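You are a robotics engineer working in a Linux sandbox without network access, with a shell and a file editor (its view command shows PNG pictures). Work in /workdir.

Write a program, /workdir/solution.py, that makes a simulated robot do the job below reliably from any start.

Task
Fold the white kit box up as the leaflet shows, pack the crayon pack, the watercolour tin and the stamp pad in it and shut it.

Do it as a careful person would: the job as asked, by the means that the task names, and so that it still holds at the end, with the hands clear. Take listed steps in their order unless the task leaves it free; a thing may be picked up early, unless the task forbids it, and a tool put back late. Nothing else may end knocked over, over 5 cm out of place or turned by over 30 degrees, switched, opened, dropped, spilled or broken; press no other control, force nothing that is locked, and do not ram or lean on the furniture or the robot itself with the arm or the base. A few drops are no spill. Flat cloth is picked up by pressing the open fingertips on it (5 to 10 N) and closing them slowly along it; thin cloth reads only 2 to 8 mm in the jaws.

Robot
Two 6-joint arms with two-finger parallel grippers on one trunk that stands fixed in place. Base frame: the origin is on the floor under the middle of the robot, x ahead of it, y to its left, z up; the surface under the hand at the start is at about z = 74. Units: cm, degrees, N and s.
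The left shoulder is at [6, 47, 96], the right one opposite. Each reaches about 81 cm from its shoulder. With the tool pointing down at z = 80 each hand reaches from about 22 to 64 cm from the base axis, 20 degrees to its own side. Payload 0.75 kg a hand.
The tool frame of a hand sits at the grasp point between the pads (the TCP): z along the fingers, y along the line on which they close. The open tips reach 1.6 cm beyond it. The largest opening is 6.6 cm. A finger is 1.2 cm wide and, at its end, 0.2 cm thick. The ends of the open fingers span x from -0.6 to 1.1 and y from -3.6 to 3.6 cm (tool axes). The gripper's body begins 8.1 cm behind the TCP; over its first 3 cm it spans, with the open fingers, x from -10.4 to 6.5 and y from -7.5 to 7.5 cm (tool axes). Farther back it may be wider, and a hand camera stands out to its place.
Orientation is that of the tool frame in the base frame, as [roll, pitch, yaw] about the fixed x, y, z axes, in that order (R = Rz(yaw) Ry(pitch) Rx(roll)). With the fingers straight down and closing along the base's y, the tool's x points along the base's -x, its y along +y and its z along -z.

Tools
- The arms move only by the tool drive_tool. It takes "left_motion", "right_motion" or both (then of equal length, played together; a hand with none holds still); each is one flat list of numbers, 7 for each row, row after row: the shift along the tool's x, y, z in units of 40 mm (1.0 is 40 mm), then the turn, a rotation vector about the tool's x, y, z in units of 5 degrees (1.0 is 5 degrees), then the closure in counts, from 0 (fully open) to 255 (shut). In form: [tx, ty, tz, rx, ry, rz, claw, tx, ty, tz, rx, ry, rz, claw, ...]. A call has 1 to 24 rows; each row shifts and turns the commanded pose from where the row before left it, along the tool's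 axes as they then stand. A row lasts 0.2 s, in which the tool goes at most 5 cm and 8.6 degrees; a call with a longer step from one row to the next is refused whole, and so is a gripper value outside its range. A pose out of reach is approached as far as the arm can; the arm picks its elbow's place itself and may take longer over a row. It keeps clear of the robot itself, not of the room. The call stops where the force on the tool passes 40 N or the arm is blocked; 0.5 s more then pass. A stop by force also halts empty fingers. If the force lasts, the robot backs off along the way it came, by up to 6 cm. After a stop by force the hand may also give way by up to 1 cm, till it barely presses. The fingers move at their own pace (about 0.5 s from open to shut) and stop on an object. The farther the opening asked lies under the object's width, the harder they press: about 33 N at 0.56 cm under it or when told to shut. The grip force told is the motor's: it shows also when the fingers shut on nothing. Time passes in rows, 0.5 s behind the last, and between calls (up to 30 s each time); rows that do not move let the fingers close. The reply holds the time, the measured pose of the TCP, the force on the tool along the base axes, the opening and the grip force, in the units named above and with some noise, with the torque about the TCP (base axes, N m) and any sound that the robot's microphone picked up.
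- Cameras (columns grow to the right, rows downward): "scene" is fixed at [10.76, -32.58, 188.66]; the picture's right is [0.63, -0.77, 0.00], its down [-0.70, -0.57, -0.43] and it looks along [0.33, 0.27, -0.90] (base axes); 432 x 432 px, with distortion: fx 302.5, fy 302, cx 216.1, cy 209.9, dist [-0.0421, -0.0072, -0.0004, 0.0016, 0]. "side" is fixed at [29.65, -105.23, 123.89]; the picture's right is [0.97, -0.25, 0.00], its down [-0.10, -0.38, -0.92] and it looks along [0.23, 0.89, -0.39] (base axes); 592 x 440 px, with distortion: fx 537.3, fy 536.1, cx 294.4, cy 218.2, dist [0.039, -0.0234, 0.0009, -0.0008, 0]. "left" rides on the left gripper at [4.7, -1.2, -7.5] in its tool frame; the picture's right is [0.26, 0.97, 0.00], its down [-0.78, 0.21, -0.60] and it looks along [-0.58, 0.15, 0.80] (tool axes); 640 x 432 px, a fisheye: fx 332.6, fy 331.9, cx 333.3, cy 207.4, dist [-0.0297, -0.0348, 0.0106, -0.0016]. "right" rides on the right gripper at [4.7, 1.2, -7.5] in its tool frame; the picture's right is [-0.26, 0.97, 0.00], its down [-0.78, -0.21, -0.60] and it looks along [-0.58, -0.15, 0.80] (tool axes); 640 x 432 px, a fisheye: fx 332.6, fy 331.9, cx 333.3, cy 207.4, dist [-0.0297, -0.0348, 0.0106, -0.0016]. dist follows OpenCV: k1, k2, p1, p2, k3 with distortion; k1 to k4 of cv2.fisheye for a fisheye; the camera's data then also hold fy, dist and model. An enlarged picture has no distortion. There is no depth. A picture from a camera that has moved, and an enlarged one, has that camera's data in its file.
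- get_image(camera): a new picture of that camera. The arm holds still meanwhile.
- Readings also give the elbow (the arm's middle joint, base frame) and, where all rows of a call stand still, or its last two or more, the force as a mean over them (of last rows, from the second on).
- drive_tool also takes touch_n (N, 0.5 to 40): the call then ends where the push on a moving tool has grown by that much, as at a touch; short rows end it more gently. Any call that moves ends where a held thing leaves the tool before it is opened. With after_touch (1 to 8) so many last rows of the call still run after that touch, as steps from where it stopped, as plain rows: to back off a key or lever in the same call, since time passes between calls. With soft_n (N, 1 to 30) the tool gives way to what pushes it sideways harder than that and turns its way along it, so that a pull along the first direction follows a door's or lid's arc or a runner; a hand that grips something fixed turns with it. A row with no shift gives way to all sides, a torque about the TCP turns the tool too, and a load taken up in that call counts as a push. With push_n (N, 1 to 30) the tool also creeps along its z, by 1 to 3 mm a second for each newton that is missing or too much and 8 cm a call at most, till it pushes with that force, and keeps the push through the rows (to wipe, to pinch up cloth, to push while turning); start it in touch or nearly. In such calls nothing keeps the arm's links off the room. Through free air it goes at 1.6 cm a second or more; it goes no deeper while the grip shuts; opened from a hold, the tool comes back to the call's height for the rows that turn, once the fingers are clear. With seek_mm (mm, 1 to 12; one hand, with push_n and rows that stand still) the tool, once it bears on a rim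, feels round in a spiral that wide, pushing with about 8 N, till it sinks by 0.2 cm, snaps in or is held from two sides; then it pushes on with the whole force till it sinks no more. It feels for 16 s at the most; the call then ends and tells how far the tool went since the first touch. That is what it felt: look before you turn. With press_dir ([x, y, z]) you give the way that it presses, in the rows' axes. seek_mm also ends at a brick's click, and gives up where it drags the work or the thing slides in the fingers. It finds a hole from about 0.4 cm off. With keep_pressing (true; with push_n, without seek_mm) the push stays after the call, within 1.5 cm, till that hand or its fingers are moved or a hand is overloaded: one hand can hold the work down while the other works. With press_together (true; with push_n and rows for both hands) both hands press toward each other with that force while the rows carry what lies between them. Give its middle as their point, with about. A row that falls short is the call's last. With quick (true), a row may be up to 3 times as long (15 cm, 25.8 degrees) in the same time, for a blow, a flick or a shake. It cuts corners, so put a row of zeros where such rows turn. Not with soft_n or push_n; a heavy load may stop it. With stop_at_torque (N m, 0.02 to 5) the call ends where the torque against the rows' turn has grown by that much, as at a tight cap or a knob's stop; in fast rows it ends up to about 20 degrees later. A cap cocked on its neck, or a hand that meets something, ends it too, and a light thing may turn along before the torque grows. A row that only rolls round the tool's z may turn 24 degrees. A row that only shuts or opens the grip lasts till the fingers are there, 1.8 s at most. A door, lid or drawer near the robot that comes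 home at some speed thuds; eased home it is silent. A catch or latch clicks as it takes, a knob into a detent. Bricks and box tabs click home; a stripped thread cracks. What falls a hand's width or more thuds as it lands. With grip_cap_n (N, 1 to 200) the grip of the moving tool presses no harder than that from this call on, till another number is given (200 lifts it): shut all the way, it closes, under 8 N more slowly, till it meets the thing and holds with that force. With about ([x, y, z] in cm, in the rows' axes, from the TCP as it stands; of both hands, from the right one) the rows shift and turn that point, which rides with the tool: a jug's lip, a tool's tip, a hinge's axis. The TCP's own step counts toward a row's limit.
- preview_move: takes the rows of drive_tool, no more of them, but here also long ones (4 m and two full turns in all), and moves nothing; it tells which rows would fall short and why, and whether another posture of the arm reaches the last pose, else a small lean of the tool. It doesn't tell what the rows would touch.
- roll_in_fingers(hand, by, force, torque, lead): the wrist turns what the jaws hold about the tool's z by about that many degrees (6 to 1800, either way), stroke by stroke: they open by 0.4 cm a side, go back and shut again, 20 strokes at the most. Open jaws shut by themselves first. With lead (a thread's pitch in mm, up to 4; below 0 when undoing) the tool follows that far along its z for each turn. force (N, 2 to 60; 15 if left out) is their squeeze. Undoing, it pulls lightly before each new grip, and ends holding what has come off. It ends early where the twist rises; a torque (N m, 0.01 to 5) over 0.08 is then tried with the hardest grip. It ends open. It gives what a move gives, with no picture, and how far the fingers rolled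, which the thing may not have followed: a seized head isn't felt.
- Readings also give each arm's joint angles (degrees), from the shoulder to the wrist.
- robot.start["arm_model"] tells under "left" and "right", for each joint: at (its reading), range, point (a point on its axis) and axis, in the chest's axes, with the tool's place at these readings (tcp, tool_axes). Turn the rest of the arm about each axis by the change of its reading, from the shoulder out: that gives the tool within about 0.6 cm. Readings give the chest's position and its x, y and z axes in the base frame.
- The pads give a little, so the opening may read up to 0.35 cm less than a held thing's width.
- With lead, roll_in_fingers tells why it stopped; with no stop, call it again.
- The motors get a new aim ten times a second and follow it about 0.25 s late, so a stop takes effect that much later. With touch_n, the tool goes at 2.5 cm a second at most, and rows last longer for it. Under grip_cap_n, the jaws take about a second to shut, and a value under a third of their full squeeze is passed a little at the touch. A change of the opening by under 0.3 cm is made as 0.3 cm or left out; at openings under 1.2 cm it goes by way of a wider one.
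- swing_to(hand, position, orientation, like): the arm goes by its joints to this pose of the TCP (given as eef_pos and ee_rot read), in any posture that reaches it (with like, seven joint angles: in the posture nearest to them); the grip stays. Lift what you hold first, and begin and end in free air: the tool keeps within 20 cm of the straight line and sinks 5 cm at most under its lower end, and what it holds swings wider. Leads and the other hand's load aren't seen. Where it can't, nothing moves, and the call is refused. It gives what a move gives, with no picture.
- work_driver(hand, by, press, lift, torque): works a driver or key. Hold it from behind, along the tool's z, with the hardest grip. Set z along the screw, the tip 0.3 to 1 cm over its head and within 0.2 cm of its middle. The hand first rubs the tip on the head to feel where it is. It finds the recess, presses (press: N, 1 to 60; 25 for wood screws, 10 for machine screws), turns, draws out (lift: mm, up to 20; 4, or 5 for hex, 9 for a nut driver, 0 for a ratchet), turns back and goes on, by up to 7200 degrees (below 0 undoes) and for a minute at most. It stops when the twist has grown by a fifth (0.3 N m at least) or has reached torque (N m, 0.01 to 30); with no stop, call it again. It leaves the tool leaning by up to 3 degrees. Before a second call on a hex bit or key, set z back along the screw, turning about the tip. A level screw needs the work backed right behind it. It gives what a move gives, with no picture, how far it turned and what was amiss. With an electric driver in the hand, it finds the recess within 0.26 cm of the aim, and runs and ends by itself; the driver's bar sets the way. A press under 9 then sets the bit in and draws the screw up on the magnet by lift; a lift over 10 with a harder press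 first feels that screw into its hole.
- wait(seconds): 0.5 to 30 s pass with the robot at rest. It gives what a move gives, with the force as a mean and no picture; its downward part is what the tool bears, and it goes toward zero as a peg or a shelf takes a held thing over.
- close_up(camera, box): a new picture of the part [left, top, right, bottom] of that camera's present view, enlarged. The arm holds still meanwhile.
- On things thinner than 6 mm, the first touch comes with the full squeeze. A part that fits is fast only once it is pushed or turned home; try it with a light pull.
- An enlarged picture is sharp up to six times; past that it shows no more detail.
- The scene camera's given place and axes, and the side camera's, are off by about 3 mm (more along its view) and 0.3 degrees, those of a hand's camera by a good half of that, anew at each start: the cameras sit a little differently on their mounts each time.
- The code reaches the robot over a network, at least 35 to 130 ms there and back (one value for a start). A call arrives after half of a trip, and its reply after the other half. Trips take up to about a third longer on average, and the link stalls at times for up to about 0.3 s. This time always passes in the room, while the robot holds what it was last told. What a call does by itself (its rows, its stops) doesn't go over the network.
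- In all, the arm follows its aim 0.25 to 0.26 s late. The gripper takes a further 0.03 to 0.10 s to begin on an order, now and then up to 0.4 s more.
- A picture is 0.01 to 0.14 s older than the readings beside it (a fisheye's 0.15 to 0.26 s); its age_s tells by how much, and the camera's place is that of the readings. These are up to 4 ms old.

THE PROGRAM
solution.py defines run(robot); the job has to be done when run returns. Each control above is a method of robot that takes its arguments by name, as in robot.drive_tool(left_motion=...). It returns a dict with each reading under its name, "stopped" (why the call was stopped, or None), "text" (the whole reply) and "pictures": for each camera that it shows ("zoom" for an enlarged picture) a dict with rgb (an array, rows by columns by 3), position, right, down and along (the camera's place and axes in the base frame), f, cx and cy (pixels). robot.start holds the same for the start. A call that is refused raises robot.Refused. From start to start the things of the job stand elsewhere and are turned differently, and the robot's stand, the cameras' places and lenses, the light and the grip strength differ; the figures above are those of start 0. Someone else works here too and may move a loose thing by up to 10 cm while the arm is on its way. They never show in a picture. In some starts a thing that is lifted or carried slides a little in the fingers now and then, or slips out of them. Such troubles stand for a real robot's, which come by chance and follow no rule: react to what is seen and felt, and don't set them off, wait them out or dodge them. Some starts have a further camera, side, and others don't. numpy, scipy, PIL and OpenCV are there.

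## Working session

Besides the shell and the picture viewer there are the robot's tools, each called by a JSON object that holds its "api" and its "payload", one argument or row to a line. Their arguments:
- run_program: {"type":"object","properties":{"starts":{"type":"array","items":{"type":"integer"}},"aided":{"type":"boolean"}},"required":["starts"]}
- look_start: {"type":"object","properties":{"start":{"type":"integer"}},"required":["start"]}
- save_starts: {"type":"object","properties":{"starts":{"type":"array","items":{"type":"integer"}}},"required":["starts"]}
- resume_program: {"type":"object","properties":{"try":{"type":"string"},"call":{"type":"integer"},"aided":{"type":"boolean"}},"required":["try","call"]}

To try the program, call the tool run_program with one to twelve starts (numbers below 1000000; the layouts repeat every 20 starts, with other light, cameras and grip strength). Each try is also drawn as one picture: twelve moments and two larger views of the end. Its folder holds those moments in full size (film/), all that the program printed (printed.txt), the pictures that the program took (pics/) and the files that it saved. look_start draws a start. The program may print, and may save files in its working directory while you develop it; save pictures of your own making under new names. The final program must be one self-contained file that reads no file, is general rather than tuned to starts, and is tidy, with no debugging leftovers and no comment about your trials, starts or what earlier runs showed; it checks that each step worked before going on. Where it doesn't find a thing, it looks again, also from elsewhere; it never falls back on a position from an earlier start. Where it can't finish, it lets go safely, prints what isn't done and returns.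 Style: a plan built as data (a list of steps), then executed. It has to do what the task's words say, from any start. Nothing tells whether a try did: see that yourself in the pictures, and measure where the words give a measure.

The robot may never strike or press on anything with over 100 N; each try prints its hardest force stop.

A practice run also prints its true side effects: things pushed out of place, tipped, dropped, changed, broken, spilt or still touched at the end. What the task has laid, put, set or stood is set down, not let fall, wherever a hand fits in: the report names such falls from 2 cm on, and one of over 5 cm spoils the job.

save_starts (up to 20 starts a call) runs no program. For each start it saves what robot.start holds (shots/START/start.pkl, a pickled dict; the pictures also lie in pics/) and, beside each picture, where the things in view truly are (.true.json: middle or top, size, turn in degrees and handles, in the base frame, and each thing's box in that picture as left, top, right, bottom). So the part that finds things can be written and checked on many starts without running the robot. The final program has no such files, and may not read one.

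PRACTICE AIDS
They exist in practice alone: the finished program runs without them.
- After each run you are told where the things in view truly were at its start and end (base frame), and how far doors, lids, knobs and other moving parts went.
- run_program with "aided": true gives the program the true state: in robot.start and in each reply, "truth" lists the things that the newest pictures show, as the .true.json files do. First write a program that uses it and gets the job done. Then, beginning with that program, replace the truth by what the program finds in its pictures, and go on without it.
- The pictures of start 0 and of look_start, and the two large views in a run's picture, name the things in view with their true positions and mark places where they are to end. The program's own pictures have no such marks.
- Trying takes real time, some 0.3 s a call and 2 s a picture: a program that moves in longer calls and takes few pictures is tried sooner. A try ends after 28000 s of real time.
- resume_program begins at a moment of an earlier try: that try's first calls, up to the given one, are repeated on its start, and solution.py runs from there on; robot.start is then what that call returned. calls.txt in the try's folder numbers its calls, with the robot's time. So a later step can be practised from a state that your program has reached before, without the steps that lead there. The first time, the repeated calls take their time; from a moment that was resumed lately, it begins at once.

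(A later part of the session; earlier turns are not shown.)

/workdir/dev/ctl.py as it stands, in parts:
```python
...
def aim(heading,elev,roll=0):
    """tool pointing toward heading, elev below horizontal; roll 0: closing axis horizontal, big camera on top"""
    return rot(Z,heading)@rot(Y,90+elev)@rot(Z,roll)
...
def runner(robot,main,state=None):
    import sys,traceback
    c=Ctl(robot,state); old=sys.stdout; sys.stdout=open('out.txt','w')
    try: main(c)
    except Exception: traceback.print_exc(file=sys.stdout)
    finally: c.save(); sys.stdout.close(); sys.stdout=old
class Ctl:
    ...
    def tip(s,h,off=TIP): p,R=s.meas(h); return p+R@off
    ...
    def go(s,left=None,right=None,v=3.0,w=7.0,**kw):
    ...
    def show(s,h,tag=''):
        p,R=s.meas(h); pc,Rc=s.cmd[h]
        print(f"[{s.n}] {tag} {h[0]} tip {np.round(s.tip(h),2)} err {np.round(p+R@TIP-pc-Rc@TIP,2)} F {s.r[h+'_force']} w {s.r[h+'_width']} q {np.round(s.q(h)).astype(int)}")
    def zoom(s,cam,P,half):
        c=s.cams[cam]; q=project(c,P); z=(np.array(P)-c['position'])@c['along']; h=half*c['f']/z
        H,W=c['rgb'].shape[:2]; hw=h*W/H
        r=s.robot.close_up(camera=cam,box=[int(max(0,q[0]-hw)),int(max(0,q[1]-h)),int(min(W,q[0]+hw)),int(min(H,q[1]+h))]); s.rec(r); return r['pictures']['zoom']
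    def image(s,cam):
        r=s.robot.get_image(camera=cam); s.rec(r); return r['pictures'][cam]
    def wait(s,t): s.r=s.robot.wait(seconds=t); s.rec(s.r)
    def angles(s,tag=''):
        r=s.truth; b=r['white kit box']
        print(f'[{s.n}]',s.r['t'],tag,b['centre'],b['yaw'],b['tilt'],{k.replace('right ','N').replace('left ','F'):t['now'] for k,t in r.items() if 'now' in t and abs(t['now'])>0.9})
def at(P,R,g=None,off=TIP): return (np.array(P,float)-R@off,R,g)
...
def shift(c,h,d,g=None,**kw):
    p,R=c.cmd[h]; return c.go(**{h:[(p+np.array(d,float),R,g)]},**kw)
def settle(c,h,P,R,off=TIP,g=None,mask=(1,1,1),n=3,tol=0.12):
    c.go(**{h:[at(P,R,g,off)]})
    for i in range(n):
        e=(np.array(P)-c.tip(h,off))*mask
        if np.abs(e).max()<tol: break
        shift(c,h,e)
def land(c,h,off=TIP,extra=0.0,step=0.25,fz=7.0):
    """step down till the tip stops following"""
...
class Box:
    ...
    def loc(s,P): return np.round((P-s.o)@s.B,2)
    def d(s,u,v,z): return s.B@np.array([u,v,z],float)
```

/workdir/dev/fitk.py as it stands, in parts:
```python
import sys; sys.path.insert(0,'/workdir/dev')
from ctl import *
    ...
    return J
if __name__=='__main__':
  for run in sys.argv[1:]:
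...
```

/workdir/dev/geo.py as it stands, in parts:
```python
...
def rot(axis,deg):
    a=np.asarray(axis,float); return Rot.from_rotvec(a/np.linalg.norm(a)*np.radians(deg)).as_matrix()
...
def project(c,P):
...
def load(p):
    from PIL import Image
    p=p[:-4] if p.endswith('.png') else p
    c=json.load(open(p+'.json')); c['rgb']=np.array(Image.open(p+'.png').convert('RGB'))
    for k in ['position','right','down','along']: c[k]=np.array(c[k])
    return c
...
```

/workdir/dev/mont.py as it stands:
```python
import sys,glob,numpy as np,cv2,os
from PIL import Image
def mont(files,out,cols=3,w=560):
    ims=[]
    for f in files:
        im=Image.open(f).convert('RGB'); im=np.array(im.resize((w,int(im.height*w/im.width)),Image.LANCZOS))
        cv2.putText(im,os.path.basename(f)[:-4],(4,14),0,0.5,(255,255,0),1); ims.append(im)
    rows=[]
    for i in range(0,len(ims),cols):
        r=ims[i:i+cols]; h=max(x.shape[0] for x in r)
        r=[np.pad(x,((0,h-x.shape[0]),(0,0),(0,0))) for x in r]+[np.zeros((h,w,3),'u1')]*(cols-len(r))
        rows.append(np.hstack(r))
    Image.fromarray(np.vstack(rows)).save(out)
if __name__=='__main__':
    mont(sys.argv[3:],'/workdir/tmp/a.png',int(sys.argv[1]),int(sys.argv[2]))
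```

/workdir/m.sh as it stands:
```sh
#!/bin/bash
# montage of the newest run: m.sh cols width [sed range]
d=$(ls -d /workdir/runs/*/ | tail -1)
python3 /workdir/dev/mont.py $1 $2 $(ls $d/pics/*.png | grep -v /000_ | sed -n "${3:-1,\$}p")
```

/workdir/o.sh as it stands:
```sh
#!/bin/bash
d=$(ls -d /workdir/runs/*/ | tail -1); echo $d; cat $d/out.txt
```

View /workdir/tmp/a.png

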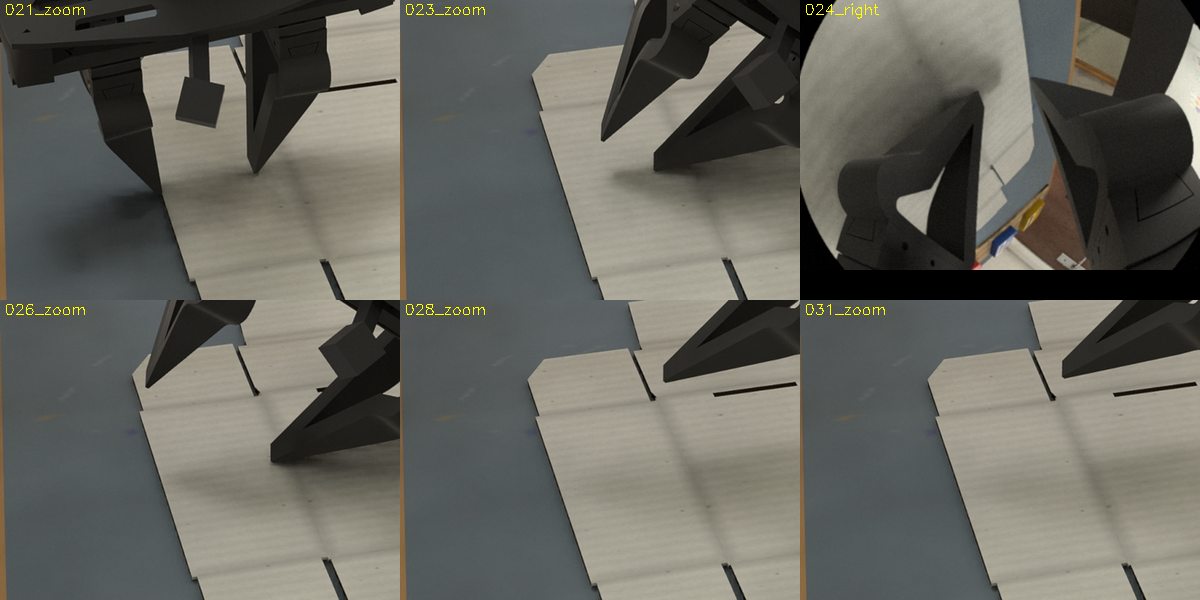

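```bash
cd /workdir && cat > dev/rect.py <<'EOF'
import sys; sys.path.insert(0,'/workdir/dev')
from geo import *
def rectify(c,x0=10,x1=75,y0=-65,y1=55,s=8,z=74.0):
    ys=np.arange(y1,y0,-1/s); xs=np.arange(x1,x0,-1/s)
    P=np.stack([*np.meshgrid(xs,ys,indexing='ij'),np.full((len(xs),len(ys)),z)],-1)
    q=project(c,P).astype(np.float32)
    im=cv2.remap(c['rgb'],q[...,0],q[...,1],cv2.INTER_CUBIC)
    for x in range(int(x0),int(x1),10):
        cv2.line(im,(0,int((x1-x)*s)),(12,int((x1-x)*s)),(255,0,0),1); cv2.putText(im,str(x),(14,int((x1-x)*s)),0,0.4,(255,255,0))
    for y in range(int(y0)+5,int(y1),10):
        cv2.line(im,(int((y1-y)*s),0),(int((y1-y)*s),12),(255,0,0),1); cv2.putText(im,str(y),(int((y1-y)*s),24),0,0.4,(255,255,0))
    return im
if __name__=='__main__':
    im=np.vstack([rectify(load(p)) for p in sys.argv[1:]]); cv2.imwrite('/workdir/tmp/a.png',im[...,::-1])
EOF
ls shots/12 shots/12/pics 2>/dev/null | head; python3 dev/rect.py runs/015_start12/pics/000_scene.png; python3 - <<'EOF'
import json,glob
for n in range(20):
    f=glob.glob(f'/workdir/shots/{n}/**/*scene.true.json',recursive=True)
    if not f: print(n,'none'); continue
    t=json.load(open(f[0])); t=t if isinstance(t,list) else t.get('things',t)
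    b=[x for x in t if x['name']=='white kit box'][0]; print(n,b['centre'][:2],(b['yaw']+360)%360-180,end=' | ')
EOF
```

```text
shots/12:
pics
start.pkl

shots/12/pics:
000_left.json
000_left.png
000_left.true.json
000_right.json
000_right.png
0 [45.8, -2.5] 6.0 | 1 [45.2, -5.1] -1.0 | 2 [41.7, -4.0] -20.0 | 3 [42.9, -4.2] 23.0 | 4 [39.1, -1.5] 21.0 | 5 [38.8, -3.5] -22.0 | 6 [40.8, -1.6] -12.0 | 7 [43.8, -3.2] -16.0 | 8 [39.3, -1.2] 12.0 | 9 [44.3, -3.9] -28.0 | 10 [44.8, -3.3] -29.0 | 11 [38.8, -0.7] 1.0 | 12 [37.9, -1.3] -6.0 | 13 [39.9, -0.3] 28.0 | 14 [44.5, 0.6] -6.0 | 15 [39.2, -3.2] 26.0 | 16 [43.1, -2.4] -21.0 | 17 [42.6, -4.6] 3.0 | 18 [40.2, 1.8] 7.0 | 19 [49.6, -1.4] -5.0 | 
```

View /workdir/tmp/a.png

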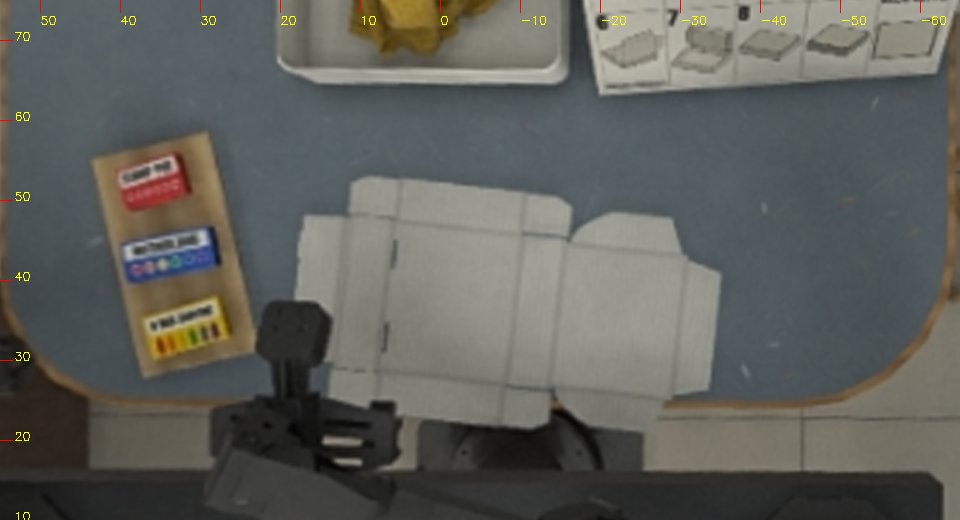

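```bash
cd /workdir && cat > solution.py <<'EOF'
import sys; sys.path.insert(0,'/workdir/dev')
from ctl import *
def run(robot): runner(robot,main)
def main(c):
    W=Box(c); th=W.th
    R=rot(W.d(0,1,0),-0.5)@aim(th+90,72,0)
    A=np.array([0.8,-3.0,1.6]); g=25
    def sh(t=''):
        w=c.r['right_width']/2
        print(c.n,t,'A',W.loc(c.tip('right',[0.8,-w,1.6])),'B',W.loc(c.tip('right',[0.8,w,1.6])),c.r['right_force'],c.r['right_moment'],c.r['right_width'],c.r['right_finger_force'])
    c.go(right=[at(W(-9.3,0,8),R,g,A),at(W(-9.3,0,1.5),R,g,A)]); sh()
    settle(c,'right',W(-9.3,0,1.2),R,A,g=g,mask=(1,1,0)); sh()
    land(c,'right',A,extra=0.1); sh('landed')
    shift(c,'right',W.d(1.0,-0.5,0)); sh('pushed')
    c.zoom('side',W(-12,0,2),6); c.angles()
    p,R=c.cmd['right']; piv=p+R@A; Q=rot(W.d(0,1,0),0.6)
    c.go(right=[(piv+Q@(p-piv)-Z*0.8+W.d(-0.4,-0.5,0),Q@R,g)],v=0.3); sh('pressed')
    p,R=c.cmd['right']
    c.go(right=[(p,R,150)]*2,grip_cap_n=10); sh('closed')
    piv=p+R@np.array([0.8,-2.7,1.6])
    way=lambda l:[(piv+rot(W.d(0,1,0),a)@(p-piv)-Z*0.3,rot(W.d(0,1,0),a)@R,150) for a in l]
    c.go(right=way([3,8,15,22,30,38,45]),w=8.5); sh()
    c.zoom('side',W(-12,0,2),6); c.angles()
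    c.image('right')
    p,R=c.cmd['right']
    c.go(right=[(p+Z*2.5,R,0)]); sh('open')
    c.zoom('side',W(-12,0,2),6); c.angles()
    shift(c,'right',[0,0,8]); c.zoom('side',W(-12,0,2),6); c.angles()
    c.wait(10); c.zoom('side',W(-12,0,2),6); c.angles()
EOF
```

```text
(no output)
```

{"api": "run_program", "payload": {
  "starts": [0],
  "aided": true
}}

```text
start 0: the program ran to its end; ended at 22 s after 18 calls; force stops 0; side effects: kit box is still touched; kit box right side is still touched; picture: runs/021_start0/film.png
truly, at the start (base frame, cm): white kit box middle [45.8, -2.5, 74.1], turned -174.0 degrees; crayon pack middle [33.3, 37.1, 75.4], turned -103.0 degrees; white kit box inside top [45.8, -2.6, 74.3], turned -174.0 degrees; watercolour tin middle [42.1, 34.5, 75.4], turned -108.0 degrees; stamp pad middle [50.9, 32.0, 75.5], turned -102.0 degrees; white kit box right side middle [33.8, -3.7, 74.1], turned to 0.0 degrees (shut 90.0, open 0.0); white kit box right front ear middle [32.7, 7.1, 74.1], turned to -0.0 degrees (shut 90.0, open 0.0); white kit box right back ear middle [34.8, -14.4, 74.1], turned to 0.0 degrees (shut 90.0, open 0.0); white kit box front wall middle [44.7, 8.3, 74.1], turned to -0.0 degrees (shut 90.0, open 0.0); white kit box wall top middle [44.4, 11.3, 74.1], turned to -0.0 degrees (shut 90.0, open 0.0); white kit box inner wall middle [44.1, 14.2, 74.1], turned to -0.0 degrees (shut 90.0, open 0.0); white kit box back wall middle [46.8, -13.2, 74.1], turned to -0.0 degrees (shut 90.0, open 0.0); goods board middle [42.1, 34.5, 74.3], turned -106.0 degrees; white kit box right lid wing middle [36.9, -24.9, 74.1], turned to 0.0 degrees (shut 90.0, open 0.0); white kit box left side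 middle [57.8, -1.3, 74.1], turned to 0.0 degrees (shut 90.0, open 0.0); white kit box left front ear middle [56.7, 9.4, 74.1], turned to -0.0 degrees (shut 90.0, open 0.0)
truly, at the end (base frame, cm): white kit box middle [46.2, -2.4, 74.1], turned -175.0 degrees; crayon pack middle [33.3, 37.1, 75.4], turned -103.0 degrees; white kit box inside top [46.2, -2.5, 74.3], turned -175.0 degrees; watercolour tin middle [42.1, 34.5, 75.4], turned -108.0 degrees; stamp pad middle [50.9, 32.0, 75.5], turned -102.0 degrees; white kit box right side middle [34.2, -3.4, 74.2], turned to 0.0 degrees (shut 90.0, open 0.0); white kit box right front ear middle [33.3, 7.3, 74.2], turned to 0.0 degrees (shut 90.0, open 0.0); white kit box right back ear middle [35.1, -14.1, 74.2], turned to 0.0 degrees (shut 90.0, open 0.0); white kit box front wall middle [45.3, 8.4, 74.2], turned to 0.0 degrees (shut 90.0, open 0.0); white kit box back wall middle [47.2, -13.1, 74.2], turned to 0.0 degrees (shut 90.0, open 0.0); white kit box wall top middle [45.0, 11.4, 74.2], turned to -0.0 degrees (shut 90.0, open 0.0); white kit box inner wall middle [44.7, 14.3, 74.2], turned to -0.0 degrees (shut 90.0, open 0.0); white kit box right lid wing middle [37.1, -24.7, 74.2], turned to 0.0 degrees (shut 90.0, open 0.0); white kit box left side middle [58.2, -1.3, 74.2], turned to -0.0 degrees (shut 90.0, open 0.0); white kit box lid middle [48.1, -23.4, 74.2], turned to -0.0 degrees (shut 90.0, open 0.0); white kit box left front ear middle [57.3, 9.4, 74.2], turned to 0.0 degrees (shut 90.0, open 0.0)
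truly, parts that move: white kit box right side turns from 90 (shut) to 0 (open) degrees: 0 at the start, 0 to 0 on the way, 0 at the end; white kit box right front ear turns from 90 (shut) to 0 (open) degrees: -0 at the start, -0 to -0 on the way, 0 at the end; white kit box right back ear turns from 90 (shut) to 0 (open) degrees: 0 at the start, 0 to 0 on the way, 0 at the end; white kit box front wall turns from 90 (shut) to 0 (open) degrees: -0 at the start, -0 to -0 on the way, 0 at the end; white kit box wall top turns from 90 (shut) to 0 (open) degrees: -0 at the start, -0 to -0 on the way, -0 at the end; white kit box inner wall turns from 90 (shut) to 0 (open) degrees: -0 at the start, -0 to -0 on the way, -0 at the end; white kit box back wall turns from 90 (shut) to 0 (open) degrees: -0 at the start, -0 to -0 on the way, 0 at the end; white kit box right lid wing turns from 90 (shut) to 0 (open) degrees: 0 at the start, 0 to 0 on the way, 0 at the end
```

```bash
cd /workdir && ./o.sh && ./m.sh 3 400 1,12
```

```text
/workdir/runs/021_start0/
1  A [-9.11  0.51  2.6 ] B [-15.11   0.5    2.49] [1.4, 1.9, 1.8] [-0.14, 0.09, 0.06] 6.0 0.0
5  A [-9.18  0.07  1.89] B [-15.18   0.06   1.81] [-5.6, -7.0, 3.1] [0.16, -0.09, -0.05] 6.0 0.1
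  land right [1.89 1.64 1.29 1.15 0.84 0.64 0.33 0.27 0.28] [-4.6, -8.6, 8.4]
14 landed A [-8.97  0.2   0.28] B [-14.98   0.18   0.18] [-6.9, -8.6, 10.9] [-0.22, 0.2, 0.13] 6.01 0.3
15 pushed A [-8.53  0.25  0.27] B [-14.5    0.2    0.18] [-9.6, -6.6, 10.6] [0.09, -0.09, -0.03] 5.98 0.0
[16] 14.9  [46.3, -2.3, 74.1] -175.0 0 {}
17 pressed A [-8.37  0.22  0.27] B [-14.4    0.18   0.18] [-1.0, 2.3, 17.2] [-0.34, 0.56, 0.24] 6.03 1.2
18 closed A [-8.63  0.18  0.27] B [-14.1    0.16   0.18] [-5.1, -0.9, 14.6] [-0.12, -0.01, 0.02] 5.47 9.4
Traceback (most recent call last):
  File "/workdir/dev/ctl.py", line 14, in runner
    try: main(c)
         ~~~~^^^
  File "solution.py", line 22, in main
    c.go(right=way([3,8,15,22,30,38,45]),w=8.5); sh()
    ~~~~^^^^^^^^^^^^^^^^^^^^^^^^^^^^^^^^^^^^^^^
  File "/workdir/dev/ctl.py", line 52, in go
    if q1 is None or (q1<LO).any() or (q1>HI).any() or np.abs(q1-q).max()>45: raise RuntimeError(f'path {h} {np.round(p1,1)} {np.round(q)} -> {q1}')
                                                                              ^^^^^^^^^^^^^^^^^^^^^^^^^^^^^^^^^^^^^^^^^^^^^^^^^^^^^^^^^^^^^^^^^^^^^^
RuntimeError: path right [36.4 -4.4 75.2] [ 42.  65.  51.  36.  86. -58.] -> [ 40.40442986  72.43931582  38.54403789  39.78370592  96.63488454 -53.39855802]
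```

View /workdir/tmp/a.png

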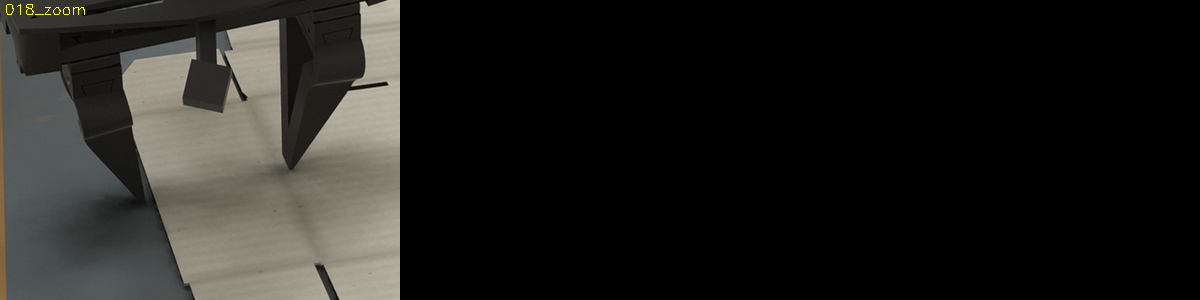

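```bash
cd /workdir && python3 - <<'EOF'
import pickle
s=pickle.load(open('shots/0/start.pkl','rb'))
print([j['range'] for j in s['arm_model']['right']['joints']] if 'joints' in s['arm_model']['right'] else s['arm_model']['right'])
EOF
tail -3 runs/021_start0/calls.txt | cut -c1-150
cat > solution.py <<'EOF'
import sys; sys.path.insert(0,'/workdir/dev')
from ctl import *
def run(robot): runner(robot,main,('/workdir/runs/021_start0',18))
def main(c):
    W=Box(c); th=W.th
    def sh(t=''):
        w=c.r['right_width']/2
        print(c.n,t,'A',W.loc(c.tip('right',[0.8,-w,1.6])),'B',W.loc(c.tip('right',[0.8,w,1.6])),c.r['right_force'],c.r['right_moment'],c.r['right_width'],c.r['right_finger_force'])
    p,R=c.cmd['right']
    piv=p+R@np.array([0.8,-2.7,1.6])
    way=lambda l:[(piv+rot(W.d(0,1,0),a)@(p-piv)-Z*0.3-W.d(0,1,0)*a/30,rot(W.d(0,1,0),a)@R,150) for a in l]
    c.go(right=way([3,8,15,22,30,36,41]),w=8.5); sh()
    c.zoom('side',W(-12,0,2),6); c.angles()
    c.image('right')
    p,R=c.cmd['right']
    c.go(right=[(p+Z*2.5,R,0)]); sh('open')
    c.zoom('side',W(-12,0,2),6); c.angles()
    shift(c,'right',[0,0,8]); c.zoom('side',W(-12,0,2),6); c.angles()
    c.wait(10); c.zoom('side',W(-12,0,2),6); c.angles()
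EOF
```

```text
{'at': [63.88, 35.97, 0.0, 58.32, 0.04, 86.58, 63.79], 'range': [[-175.0, 175.0], [-104.0, 70.0], [0.0, 0.0], [2.0, 178.0], [-175.0, 175.0], [-105.0, 126.0], [-175.0, 175.0]], 'point': [[6.0, -47.0, -4.81], [6.0, -47.0, 0.0], [6.0, -47.0, 0.0], [15.88, -26.85, 20.78], [24.66, -8.94, 19.29], [29.05, 0.01, 18.54], [28.97, -0.13, 8.06]], 'axis': [[0.0, 0.0, 1.0], [-0.8979, 0.4402, 0.0], [0.0, 0.0, 0.0], [-0.8979, 0.4402, 0.0], [0.439, 0.8954, -0.0748], [-0.8979, 0.4403, 0.0006], [-0.0073, -0.0134, -0.9999]], 'slides': [False, False, False, False, False, False, False], 'tcp': [28.91, -0.26, -1.43], 'tool_axes': [[-1.0, -0.0008, 0.0065], [-0.0008, 0.9999, -0.0134], [-0.0065, -0.0134, -0.9999]]}
16 15.0 s close_up
17 16.4 s drive_tool
18 22.2 s drive_tool
```

{"api": "resume_program", "payload": {
  "try": "runs/021_start0",
  "call": 18,
  "aided": true
}}

```text
start 0: the program ran to its end; ended at 37 s after 9 calls; force stops 0; side effects: none; picture: runs/022_start0/film.png
truly, at the start (base frame, cm): white kit box middle [45.8, -2.5, 74.1], turned -174.0 degrees; crayon pack middle [33.3, 37.1, 75.4], turned -103.0 degrees; white kit box inside top [45.8, -2.6, 74.3], turned -174.0 degrees; watercolour tin middle [42.1, 34.5, 75.4], turned -108.0 degrees; stamp pad middle [50.9, 32.0, 75.5], turned -102.0 degrees; white kit box right side middle [33.8, -3.7, 74.1], turned to 0.0 degrees (shut 90.0, open 0.0); white kit box right front ear middle [32.7, 7.1, 74.1], turned to -0.0 degrees (shut 90.0, open 0.0); white kit box right back ear middle [34.8, -14.4, 74.1], turned to 0.0 degrees (shut 90.0, open 0.0); white kit box front wall middle [44.7, 8.3, 74.1], turned to -0.0 degrees (shut 90.0, open 0.0); white kit box wall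 top middle [44.4, 11.3, 74.1], turned to -0.0 degrees (shut 90.0, open 0.0); white kit box inner wall middle [44.1, 14.2, 74.1], turned to -0.0 degrees (shut 90.0, open 0.0); white kit box back wall middle [46.8, -13.2, 74.1], turned to -0.0 degrees (shut 90.0, open 0.0); goods board middle [42.1, 34.5, 74.3], turned -106.0 degrees; white kit box right lid wing middle [36.9, -24.9, 74.1], turned to 0.0 degrees (shut 90.0, open 0.0); white kit box left side middle [57.8, -1.3, 74.1], turned to 0.0 degrees (shut 90.0, open 0.0); white kit box left front ear middle [56.7, 9.4, 74.1], turned to -0.0 degrees (shut 90.0, open 0.0)
truly, at the end (base frame, cm): white kit box middle [46.4, -3.9, 74.2], turned -173.0 degrees; crayon pack middle [33.3, 37.1, 75.4], turned -103.0 degrees; white kit box inside top [46.5, -4.1, 74.3], turned -173.0 degrees; watercolour tin middle [42.1, 34.5, 75.4], turned -108.0 degrees; stamp pad middle [50.9, 32.0, 75.5], turned -102.0 degrees; white kit box right side middle [34.5, -5.3, 74.2], turned to 0.2 degrees (shut 90.0, open 0.0); white kit box right back ear middle [35.8, -16.0, 74.2], turned to 0.1 degrees (shut 90.0, open 0.0); white kit box right front ear middle [33.2, 5.3, 74.2], turned to 0.1 degrees (shut 90.0, open 0.0); white kit box back wall middle [47.7, -14.6, 74.2], turned to 0.0 degrees (shut 90.0, open 0.0); white kit box front wall middle [45.1, 6.9, 74.2], turned to 0.1 degrees (shut 90.0, open 0.0); white kit box wall top middle [44.8, 9.8, 74.2], turned to 0.0 degrees (shut 90.0, open 0.0); white kit box inner wall middle [44.4, 12.7, 74.2], turned to -0.0 degrees (shut 90.0, open 0.0); white kit box right lid wing middle [38.1, -26.5, 74.2], turned to 0.0 degrees (shut 90.0, open 0.0); white kit box left side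 middle [58.4, -2.5, 74.2], turned to 0.0 degrees (shut 90.0, open 0.0); white kit box lid middle [49.0, -24.9, 74.2], turned to -0.0 degrees (shut 90.0, open 0.0); white kit box left back ear middle [59.7, -13.1, 74.2], turned to 0.0 degrees (shut 90.0, open 0.0)
truly, parts that move: white kit box right side turns from 90 (shut) to 0 (open) degrees: 0 at the start, 0 to 0.2 on the way, 0.2 at the end; white kit box right front ear turns from 90 (shut) to 0 (open) degrees: -0 at the start, -0 to 0.1 on the way, 0.1 at the end; white kit box right back ear turns from 90 (shut) to 0 (open) degrees: 0 at the start, 0 to 0.1 on the way, 0.1 at the end; white kit box front wall turns from 90 (shut) to 0 (open) degrees: -0 at the start, -0 to 0.1 on the way, 0.1 at the end; white kit box wall top turns from 90 (shut) to 0 (open) degrees: -0 at the start, -0 to -0 on the way, 0 at the end; white kit box inner wall turns from 90 (shut) to 0 (open) degrees: -0 at the start, -0 to -0 on the way, -0 at the end; white kit box back wall turns from 90 (shut) to 0 (open) degrees: -0 at the start, -0 to -0 on the way, 0 at the end; white kit box right lid wing turns from 90 (shut) to 0 (open) degrees: 0 at the start, 0 to 0 on the way, 0 at the end
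```

```bash
cd /workdir && ./o.sh && ./m.sh 3 400 1,12
```

```text
/workdir/runs/022_start0/
19  A [-9.61 -1.45  0.71] B [-12.23  -1.63   2.85] [-6.7, -3.1, 13.6] [0.04, -0.3, -0.07] 3.39 0.1
[20] 24.2  [45.9, -3.6, 74.1] -173.0 0 {}
22 open A [-9.02 -1.55  0.69] B [-13.92  -1.87   4.99] [10.5, 11.9, 4.8] [0.13, 0.09, 0.14] 6.53 0.1
[23] 25.2  [46.5, -3.6, 74.1] -173.0 0 {}
[25] 26.4  [46.4, -3.9, 74.2] -173.0 0 {}
[27] 37.1  [46.4, -3.9, 74.2] -173.0 0 {}
```

View /workdir/tmp/a.png

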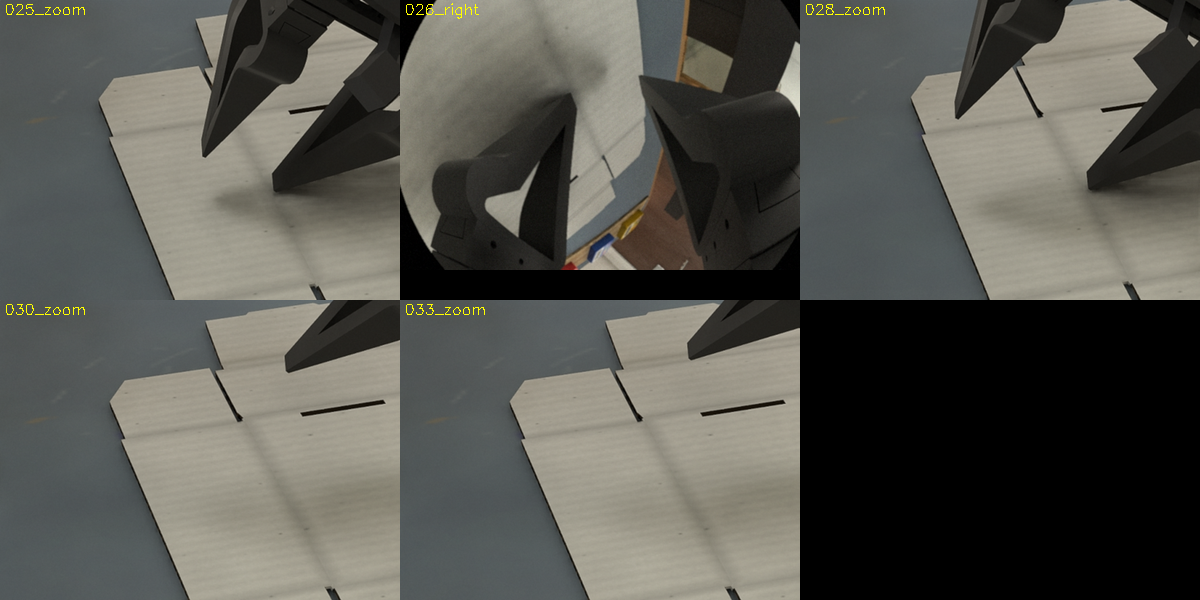

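```bash
cd /workdir
python3 - <<'EOF'
import sys; sys.path.insert(0,'dev')
from rect import *
ims=[rectify(load(f'shots/{n}/pics/000_scene.png'),x0=10,x1=70,y0=-45,y1=45,s=5) for n in (4,8,13,15,11,18)]
cv2.imwrite('tmp/a.png',np.vstack([np.hstack(ims[:3]),np.hstack(ims[3:])])[...,::-1])
EOF
```

```text
(no output)
```

View /workdir/tmp/a.png

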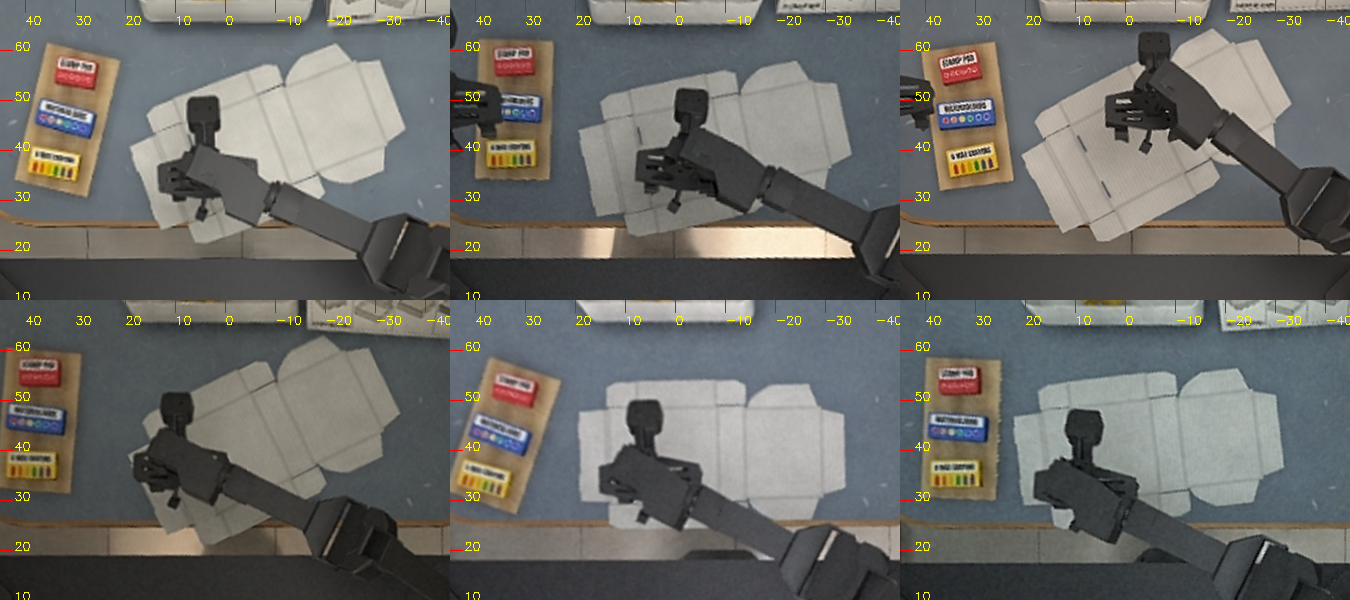

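```bash
cd /workdir && cat > solution.py <<'EOF'
import sys; sys.path.insert(0,'/workdir/dev')
from ctl import *
def run(robot): runner(robot,main)
def main(c):
    W=Box(c); th=W.th
    RR=aim(75,48)
    c.go(right=[at(W(-3,-2,12),RR,255),at(W(-6,1,1.5),RR,255)])
    land(c,'right',extra=1.0); c.show('right')
    for roll in(90,-90):
        RL=aim(-105,45,roll)
        if RL[0,0]<0: break
    off=np.array([0.3,3.3*np.sign(-RL[2,1]),1.6]); print(roll,off)
    def sh(t=''): print(c.n,t,W.loc(c.tip('left',off)),np.round(c.tip('left',off),1),c.r['left_force'])
    c.go(left=[at([28,22,96],RL,0,off),at([23,9.5,79],RL,0,off)]); sh()
    settle(c,'left',np.array([22.9,9.0,73.2]),RL,off); sh()
    c.image('left'); c.zoom('side',W(-12,8,2),8)
    shift(c,'left',[0,-3.2,0],v=0.5); sh()
    c.image('left'); c.zoom('side',W(-12,8,2),8); c.angles()
    for u,v,z in((-13,10.5,1),(-13,8.5,1.2),(-13,7,1.5),(-12.6,6.5,2.7)):
        c.go(left=[at(W(u,v,z),RL,0,off)],v=0.5); sh()
        c.zoom('side',W(-12,8,2),8); c.angles()
    c.image('left')
EOF
```

```text
(no output)
```

{"api": "run_program", "payload": {
  "starts": [4],
  "aided": true
}}

```text
start 4: the program ran to its end; ended at 29 s after 28 calls; force stops 0; side effects: kit box is still touched; kit box right front ear is still touched; picture: runs/023_start4/film.png
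truly, at the start (base frame, cm): white kit box middle [39.1, -1.5, 74.1], turned -159.0 degrees; crayon pack middle [36.7, 34.2, 75.4], turned -100.0 degrees; white kit box inside top [39.1, -1.6, 74.3], turned -159.0 degrees; watercolour tin middle [45.7, 32.1, 75.4], turned -105.0 degrees; stamp pad middle [54.6, 29.9, 75.5], turned -99.0 degrees; white kit box right front ear middle [24.0, 4.3, 74.1], turned to -0.0 degrees (shut 90.0, open 0.0); white kit box right side middle [27.8, -5.8, 74.1], turned to 0.0 degrees (shut 90.0, open 0.0); white kit box front wall middle [35.2, 8.6, 74.1], turned to -0.0 degrees (shut 90.0, open 0.0); white kit box wall top middle [34.2, 11.4, 74.1], turned to -0.0 degrees (shut 90.0, open 0.0); white kit box inner wall middle [33.1, 14.2, 74.1], turned to -0.0 degrees (shut 90.0, open 0.0); white kit box right back ear middle [31.6, -15.8, 74.1], turned to 0.0 degrees (shut 90.0, open 0.0); white kit box back wall middle [42.9, -11.6, 74.1], turned to -0.0 degrees (shut 90.0, open 0.0); white kit box left front ear middle [46.5, 12.9, 74.1], turned to -0.0 degrees (shut 90.0, open 0.0); white kit box left side middle [50.3, 2.8, 74.1], turned to 0.0 degrees (shut 90.0, open 0.0); goods board middle [45.7, 32.1, 74.3], turned -103.0 degrees; white kit box left back ear middle [54.2, -7.2, 74.1], turned to 0.0 degrees (shut 90.0, open 0.0)
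truly, at the end (base frame, cm): white kit box middle [39.9, -0.4, 74.1], turned -155.0 degrees; crayon pack middle [36.7, 34.2, 75.4], turned -100.0 degrees; white kit box inside top [40.0, -0.6, 74.3], turned -155.0 degrees; watercolour tin middle [45.7, 32.1, 75.4], turned -105.0 degrees; stamp pad middle [54.6, 29.9, 75.5], turned -99.0 degrees; white kit box right front ear middle [25.4, 2.7, 77.1], turned to 65.8 degrees (shut 90.0, open 0.0); white kit box right side middle [29.0, -5.6, 74.4], turned to 6.4 degrees (shut 90.0, open 0.0); white kit box front wall middle [35.3, 9.3, 74.2], turned to 0.0 degrees (shut 90.0, open 0.0); white kit box right back ear middle [33.6, -15.3, 74.4], turned to 0.0 degrees (shut 90.0, open 0.0); white kit box back wall middle [44.5, -10.2, 74.2], turned to 0.0 degrees (shut 90.0, open 0.0); white kit box wall top middle [34.0, 12.0, 74.2], turned to -0.1 degrees (shut 90.0, open 0.0); white kit box inner wall middle [32.7, 14.7, 74.2], turned to 0.1 degrees (shut 90.0, open 0.0); white kit box left side middle [50.8, 4.7, 74.2], turned to 0.0 degrees (shut 90.0, open 0.0); white kit box left front ear middle [46.2, 14.4, 74.2], turned to 0.0 degrees (shut 90.0, open 0.0); white kit box left back ear middle [55.4, -5.0, 74.2], turned to 0.0 degrees (shut 90.0, open 0.0); white kit box right lid wing middle [39.1, -24.5, 74.2], turned to 0.0 degrees (shut 90.0, open 0.0)
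truly, parts that move: white kit box right front ear turns from 90 (shut) to 0 (open) degrees: -0 at the start, -0 to 65.8 on the way, 65.8 at the end; white kit box right side turns from 90 (shut) to 0 (open) degrees: 0 at the start, 0 to 6.4 on the way, 6.4 at the end; white kit box front wall turns from 90 (shut) to 0 (open) degrees: -0 at the start, -0 to -0 on the way, 0 at the end; white kit box wall top turns from 90 (shut) to 0 (open) degrees: -0 at the start, -0.1 to -0 on the way, -0.1 at the end; white kit box inner wall turns from 90 (shut) to 0 (open) degrees: -0 at the start, -0 to 0.1 on the way, 0.1 at the end; white kit box right back ear turns from 90 (shut) to 0 (open) degrees: 0 at the start, 0 to 0 on the way, 0 at the end; white kit box back wall turns from 90 (shut) to 0 (open) degrees: -0 at the start, -0 to -0 on the way, 0 at the end; white kit box left front ear turns from 90 (shut) to 0 (open) degrees: -0 at the start, -0 to -0 on the way, 0 at the end
```

```bash
cd /workdir && ./o.sh && ./m.sh 3 500 1,12
```

```text
/workdir/runs/023_start4/
  land right [2.78 2.44 2.09 1.73 1.4  1.08 1.06 1.06] [-4.7, -6.1, 10.1]
[9]  r tip [33.61 -1.81 75.05] err [0.47 0.91 2.3 ] F [-6.6, -9.2, 18.6] w 0.0 q [  52   38  110  123   18 -141]
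-90 [0.3 3.3 1.6]
10  [-10.8   16.3    5.09] [23.2  9.8 79.1] [-2.3, 4.7, 3.1]
14  [-11.37  15.4   -0.68] [23.   8.8 73.3] [-2.0, 4.0, 12.3]
17  [-12.77  13.23  -1.02] [22.4  6.3 73. ] [-8.6, 15.9, 15.0]
[19] 21.2  [39.5, -0.7, 74.1] -159.0 0 {'Nfront ear': 5.3}
20  [-12.64  11.28  -0.18] [23.3  4.5 73.8] [-1.6, 3.0, -1.1]
[21] 23.6  [39.5, -0.7, 74.1] -159.0 0 {'Nfront ear': 30.0}
22  [-12.67   9.13   0.79] [24.   2.5 74.8] [-4.3, 9.5, 3.5]
[23] 25.4  [39.5, -0.7, 74.1] -159.0 0 {'Nfront ear': 55.6}
  CLOSE 24 (0.3, 'f-', 'body')
24  [-12.72   8.02   0.68] [24.3  1.4 74.7] [-6.2, 13.5, 2.6]
[25] 27.0  [39.8, -0.5, 74.1] -155.0 0 {'Nfront ear': 62.8, 'Nside': 3.6}
  CLOSE 26 (0.2, 'f-', 'body')
26  [-12.7    7.89   0.85] [24.4  1.3 74.9] [-6.9, 10.9, -2.6]
[27] 28.4  [39.9, -0.4, 74.1] -155.0 0 {'Nfront ear': 65.7, 'Nside': 6.3}
```

View /workdir/tmp/a.png

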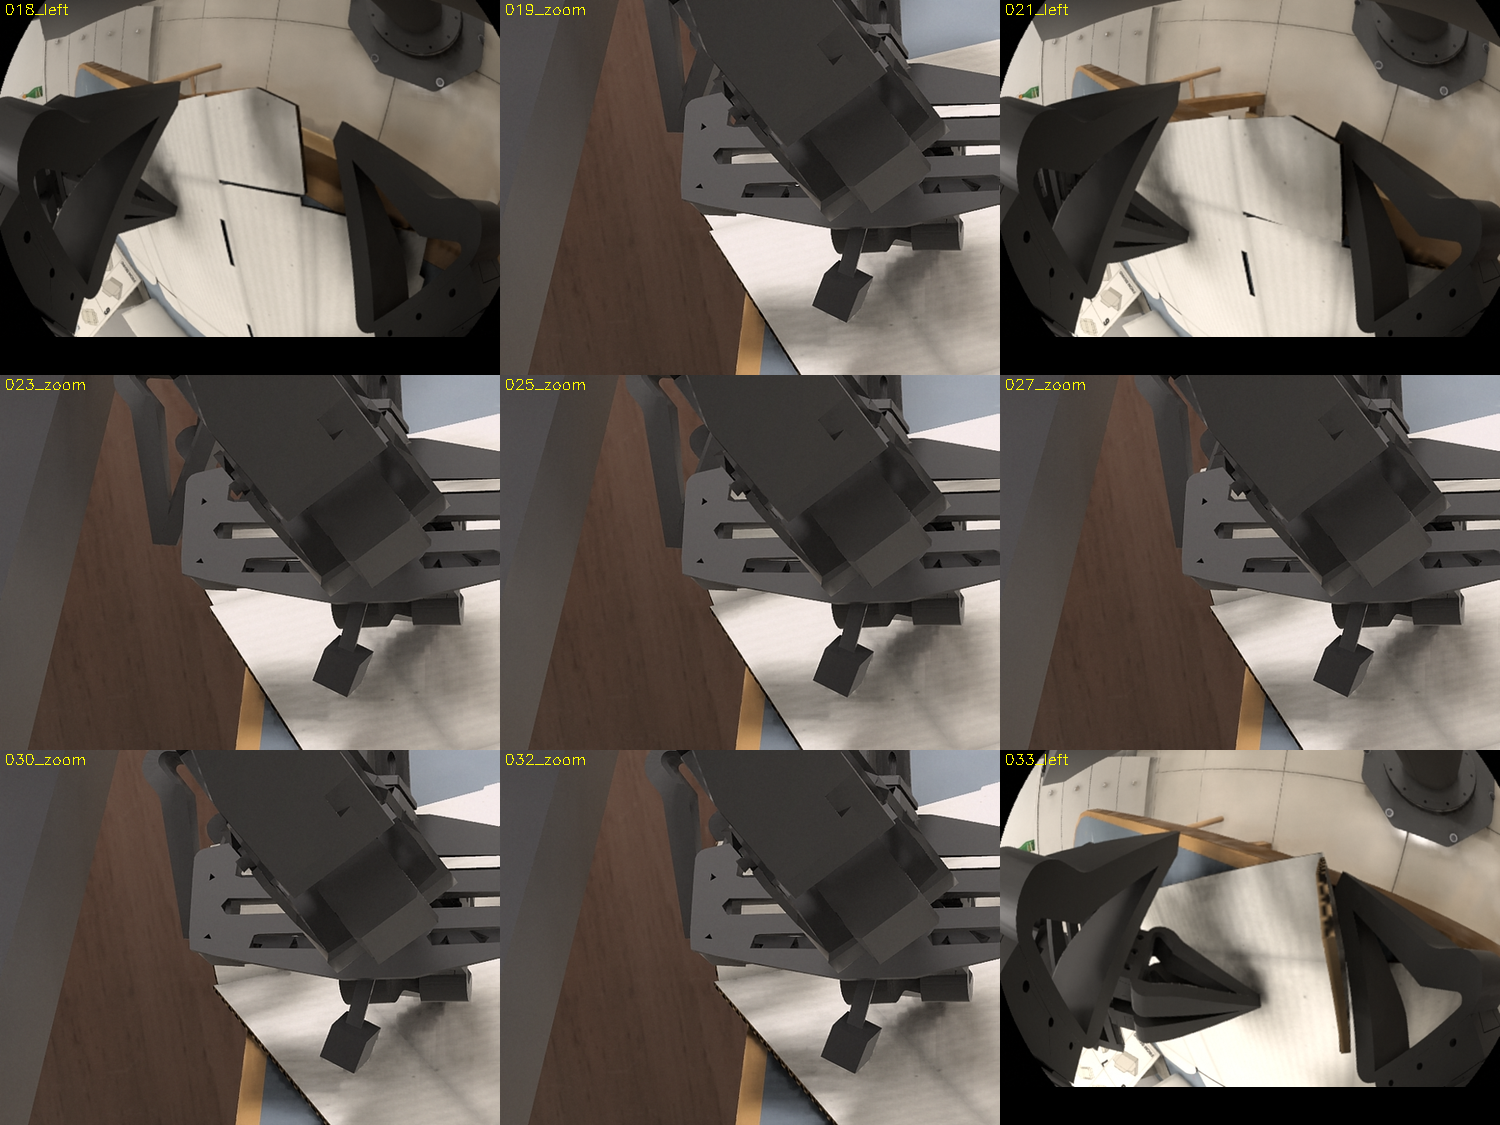

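```bash
cd /workdir && cat > solution.py <<'EOF'
import sys; sys.path.insert(0,'/workdir/dev')
from ctl import *
def run(robot): runner(robot,main,('/workdir/runs/023_start4',28))
def main(c):
    W=Box(c); th=W.th
    RL=c.cmd['left'][1]
    def look(t=''): c.image('left'); c.angles(t); print('    L',W.loc(c.tip('left')),c.r['left_force'])
    shift(c,'left',W.d(0,6,1)); look('released')
    c.wait(10); look('10s')
    c.wait(30); look('40s')
    shift(c,'right',[0,0,6]); RR=aim(60,48)
    c.go(right=[at(W(-2,3,4),RR,255),at(W(-2,3,1.5),RR,255)]); land(c,'right',extra=1.5); c.image('scene'); W=Box(c)
    RL=aim(th-95,35,-90)
    c.go(left=[at(W(-12,18,3),RL,255)])
    for v,z in((7.5,3.5),(5.5,3.5),(4,2.5),(3.5,0.5)):
        c.go(left=[at(W(-12,13,3),RL,255),at(W(-12,8,3.5),RL,255),at(W(-12,v,z),RL,255)],v=1); look('pushed')
        c.go(left=[at(W(-12,8,4.5),RL,255),at(W(-12,15,3),RL,255)],v=2); look('released')
        c.wait(10); look('10s')
EOF
```

```text
(no output)
```

{"api": "resume_program", "payload": {
  "try": "runs/023_start4",
  "call": 28,
  "aided": true
}}

```text
start 4: the program ran to its end; ended at 73 s after 7 calls; force stops 0; side effects: none; picture: runs/024_start4/film.png
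truly, at the start (base frame, cm): white kit box middle [39.1, -1.5, 74.1], turned -159.0 degrees; crayon pack middle [36.7, 34.2, 75.4], turned -100.0 degrees; white kit box inside top [39.1, -1.6, 74.3], turned -159.0 degrees; watercolour tin middle [45.7, 32.1, 75.4], turned -105.0 degrees; stamp pad middle [54.6, 29.9, 75.5], turned -99.0 degrees; white kit box right front ear middle [24.0, 4.3, 74.1], turned to -0.0 degrees (shut 90.0, open 0.0); white kit box right side middle [27.8, -5.8, 74.1], turned to 0.0 degrees (shut 90.0, open 0.0); white kit box front wall middle [35.2, 8.6, 74.1], turned to -0.0 degrees (shut 90.0, open 0.0); white kit box wall top middle [34.2, 11.4, 74.1], turned to -0.0 degrees (shut 90.0, open 0.0); white kit box inner wall middle [33.1, 14.2, 74.1], turned to -0.0 degrees (shut 90.0, open 0.0); white kit box right back ear middle [31.6, -15.8, 74.1], turned to 0.0 degrees (shut 90.0, open 0.0); white kit box back wall middle [42.9, -11.6, 74.1], turned to -0.0 degrees (shut 90.0, open 0.0); white kit box left front ear middle [46.5, 12.9, 74.1], turned to -0.0 degrees (shut 90.0, open 0.0); white kit box left side middle [50.3, 2.8, 74.1], turned to 0.0 degrees (shut 90.0, open 0.0); goods board middle [45.7, 32.1, 74.3], turned -103.0 degrees; white kit box left back ear middle [54.2, -7.2, 74.1], turned to 0.0 degrees (shut 90.0, open 0.0)
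truly, at the end (base frame, cm): white kit box middle [39.5, -0.6, 74.2], turned -154.0 degrees; crayon pack middle [36.7, 34.2, 75.4], turned -100.0 degrees; white kit box inside top [39.6, -0.7, 74.3], turned -154.0 degrees; watercolour tin middle [45.7, 32.1, 75.4], turned -105.0 degrees; stamp pad middle [54.6, 29.9, 75.5], turned -99.0 degrees; white kit box right front ear middle [24.2, 3.4, 75.8], turned to 32.6 degrees (shut 90.0, open 0.0); white kit box right side middle [28.7, -5.9, 74.2], turned to 1.1 degrees (shut 90.0, open 0.0); white kit box front wall middle [34.8, 9.1, 74.2], turned to 0.0 degrees (shut 90.0, open 0.0); white kit box right back ear middle [33.4, -15.5, 74.2], turned to 0.0 degrees (shut 90.0, open 0.0); white kit box wall top middle [33.5, 11.8, 74.2], turned to -0.1 degrees (shut 90.0, open 0.0); white kit box inner wall middle [32.2, 14.5, 74.2], turned to 0.1 degrees (shut 90.0, open 0.0); white kit box back wall middle [44.2, -10.3, 74.2], turned to -0.0 degrees (shut 90.0, open 0.0); white kit box left side middle [50.4, 4.7, 74.2], turned to 0.0 degrees (shut 90.0, open 0.0); white kit box left front ear middle [45.6, 14.3, 74.2], turned to 0.0 degrees (shut 90.0, open 0.0); white kit box right lid wing middle [39.0, -24.7, 74.2], turned to 0.0 degrees (shut 90.0, open 0.0); white kit box left back ear middle [55.0, -5.0, 74.2], turned to 0.0 degrees (shut 90.0, open 0.0)
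truly, parts that move: white kit box right front ear turns from 90 (shut) to 0 (open) degrees: -0 at the start, -0 to 65.8 on the way, 32.6 at the end; white kit box right side turns from 90 (shut) to 0 (open) degrees: 0 at the start, 0 to 6.4 on the way, 1.1 at the end; white kit box front wall turns from 90 (shut) to 0 (open) degrees: -0 at the start, -0 to -0 on the way, 0 at the end; white kit box wall top turns from 90 (shut) to 0 (open) degrees: -0 at the start, -0.1 to -0 on the way, -0.1 at the end; white kit box inner wall turns from 90 (shut) to 0 (open) degrees: -0 at the start, -0 to 0.1 on the way, 0.1 at the end; white kit box right back ear turns from 90 (shut) to 0 (open) degrees: 0 at the start, 0 to 0 on the way, 0 at the end; white kit box back wall turns from 90 (shut) to 0 (open) degrees: -0 at the start, -0 to -0 on the way, -0 at the end; white kit box left front ear turns from 90 (shut) to 0 (open) degrees: -0 at the start, -0 to -0 on the way, 0 at the end
```

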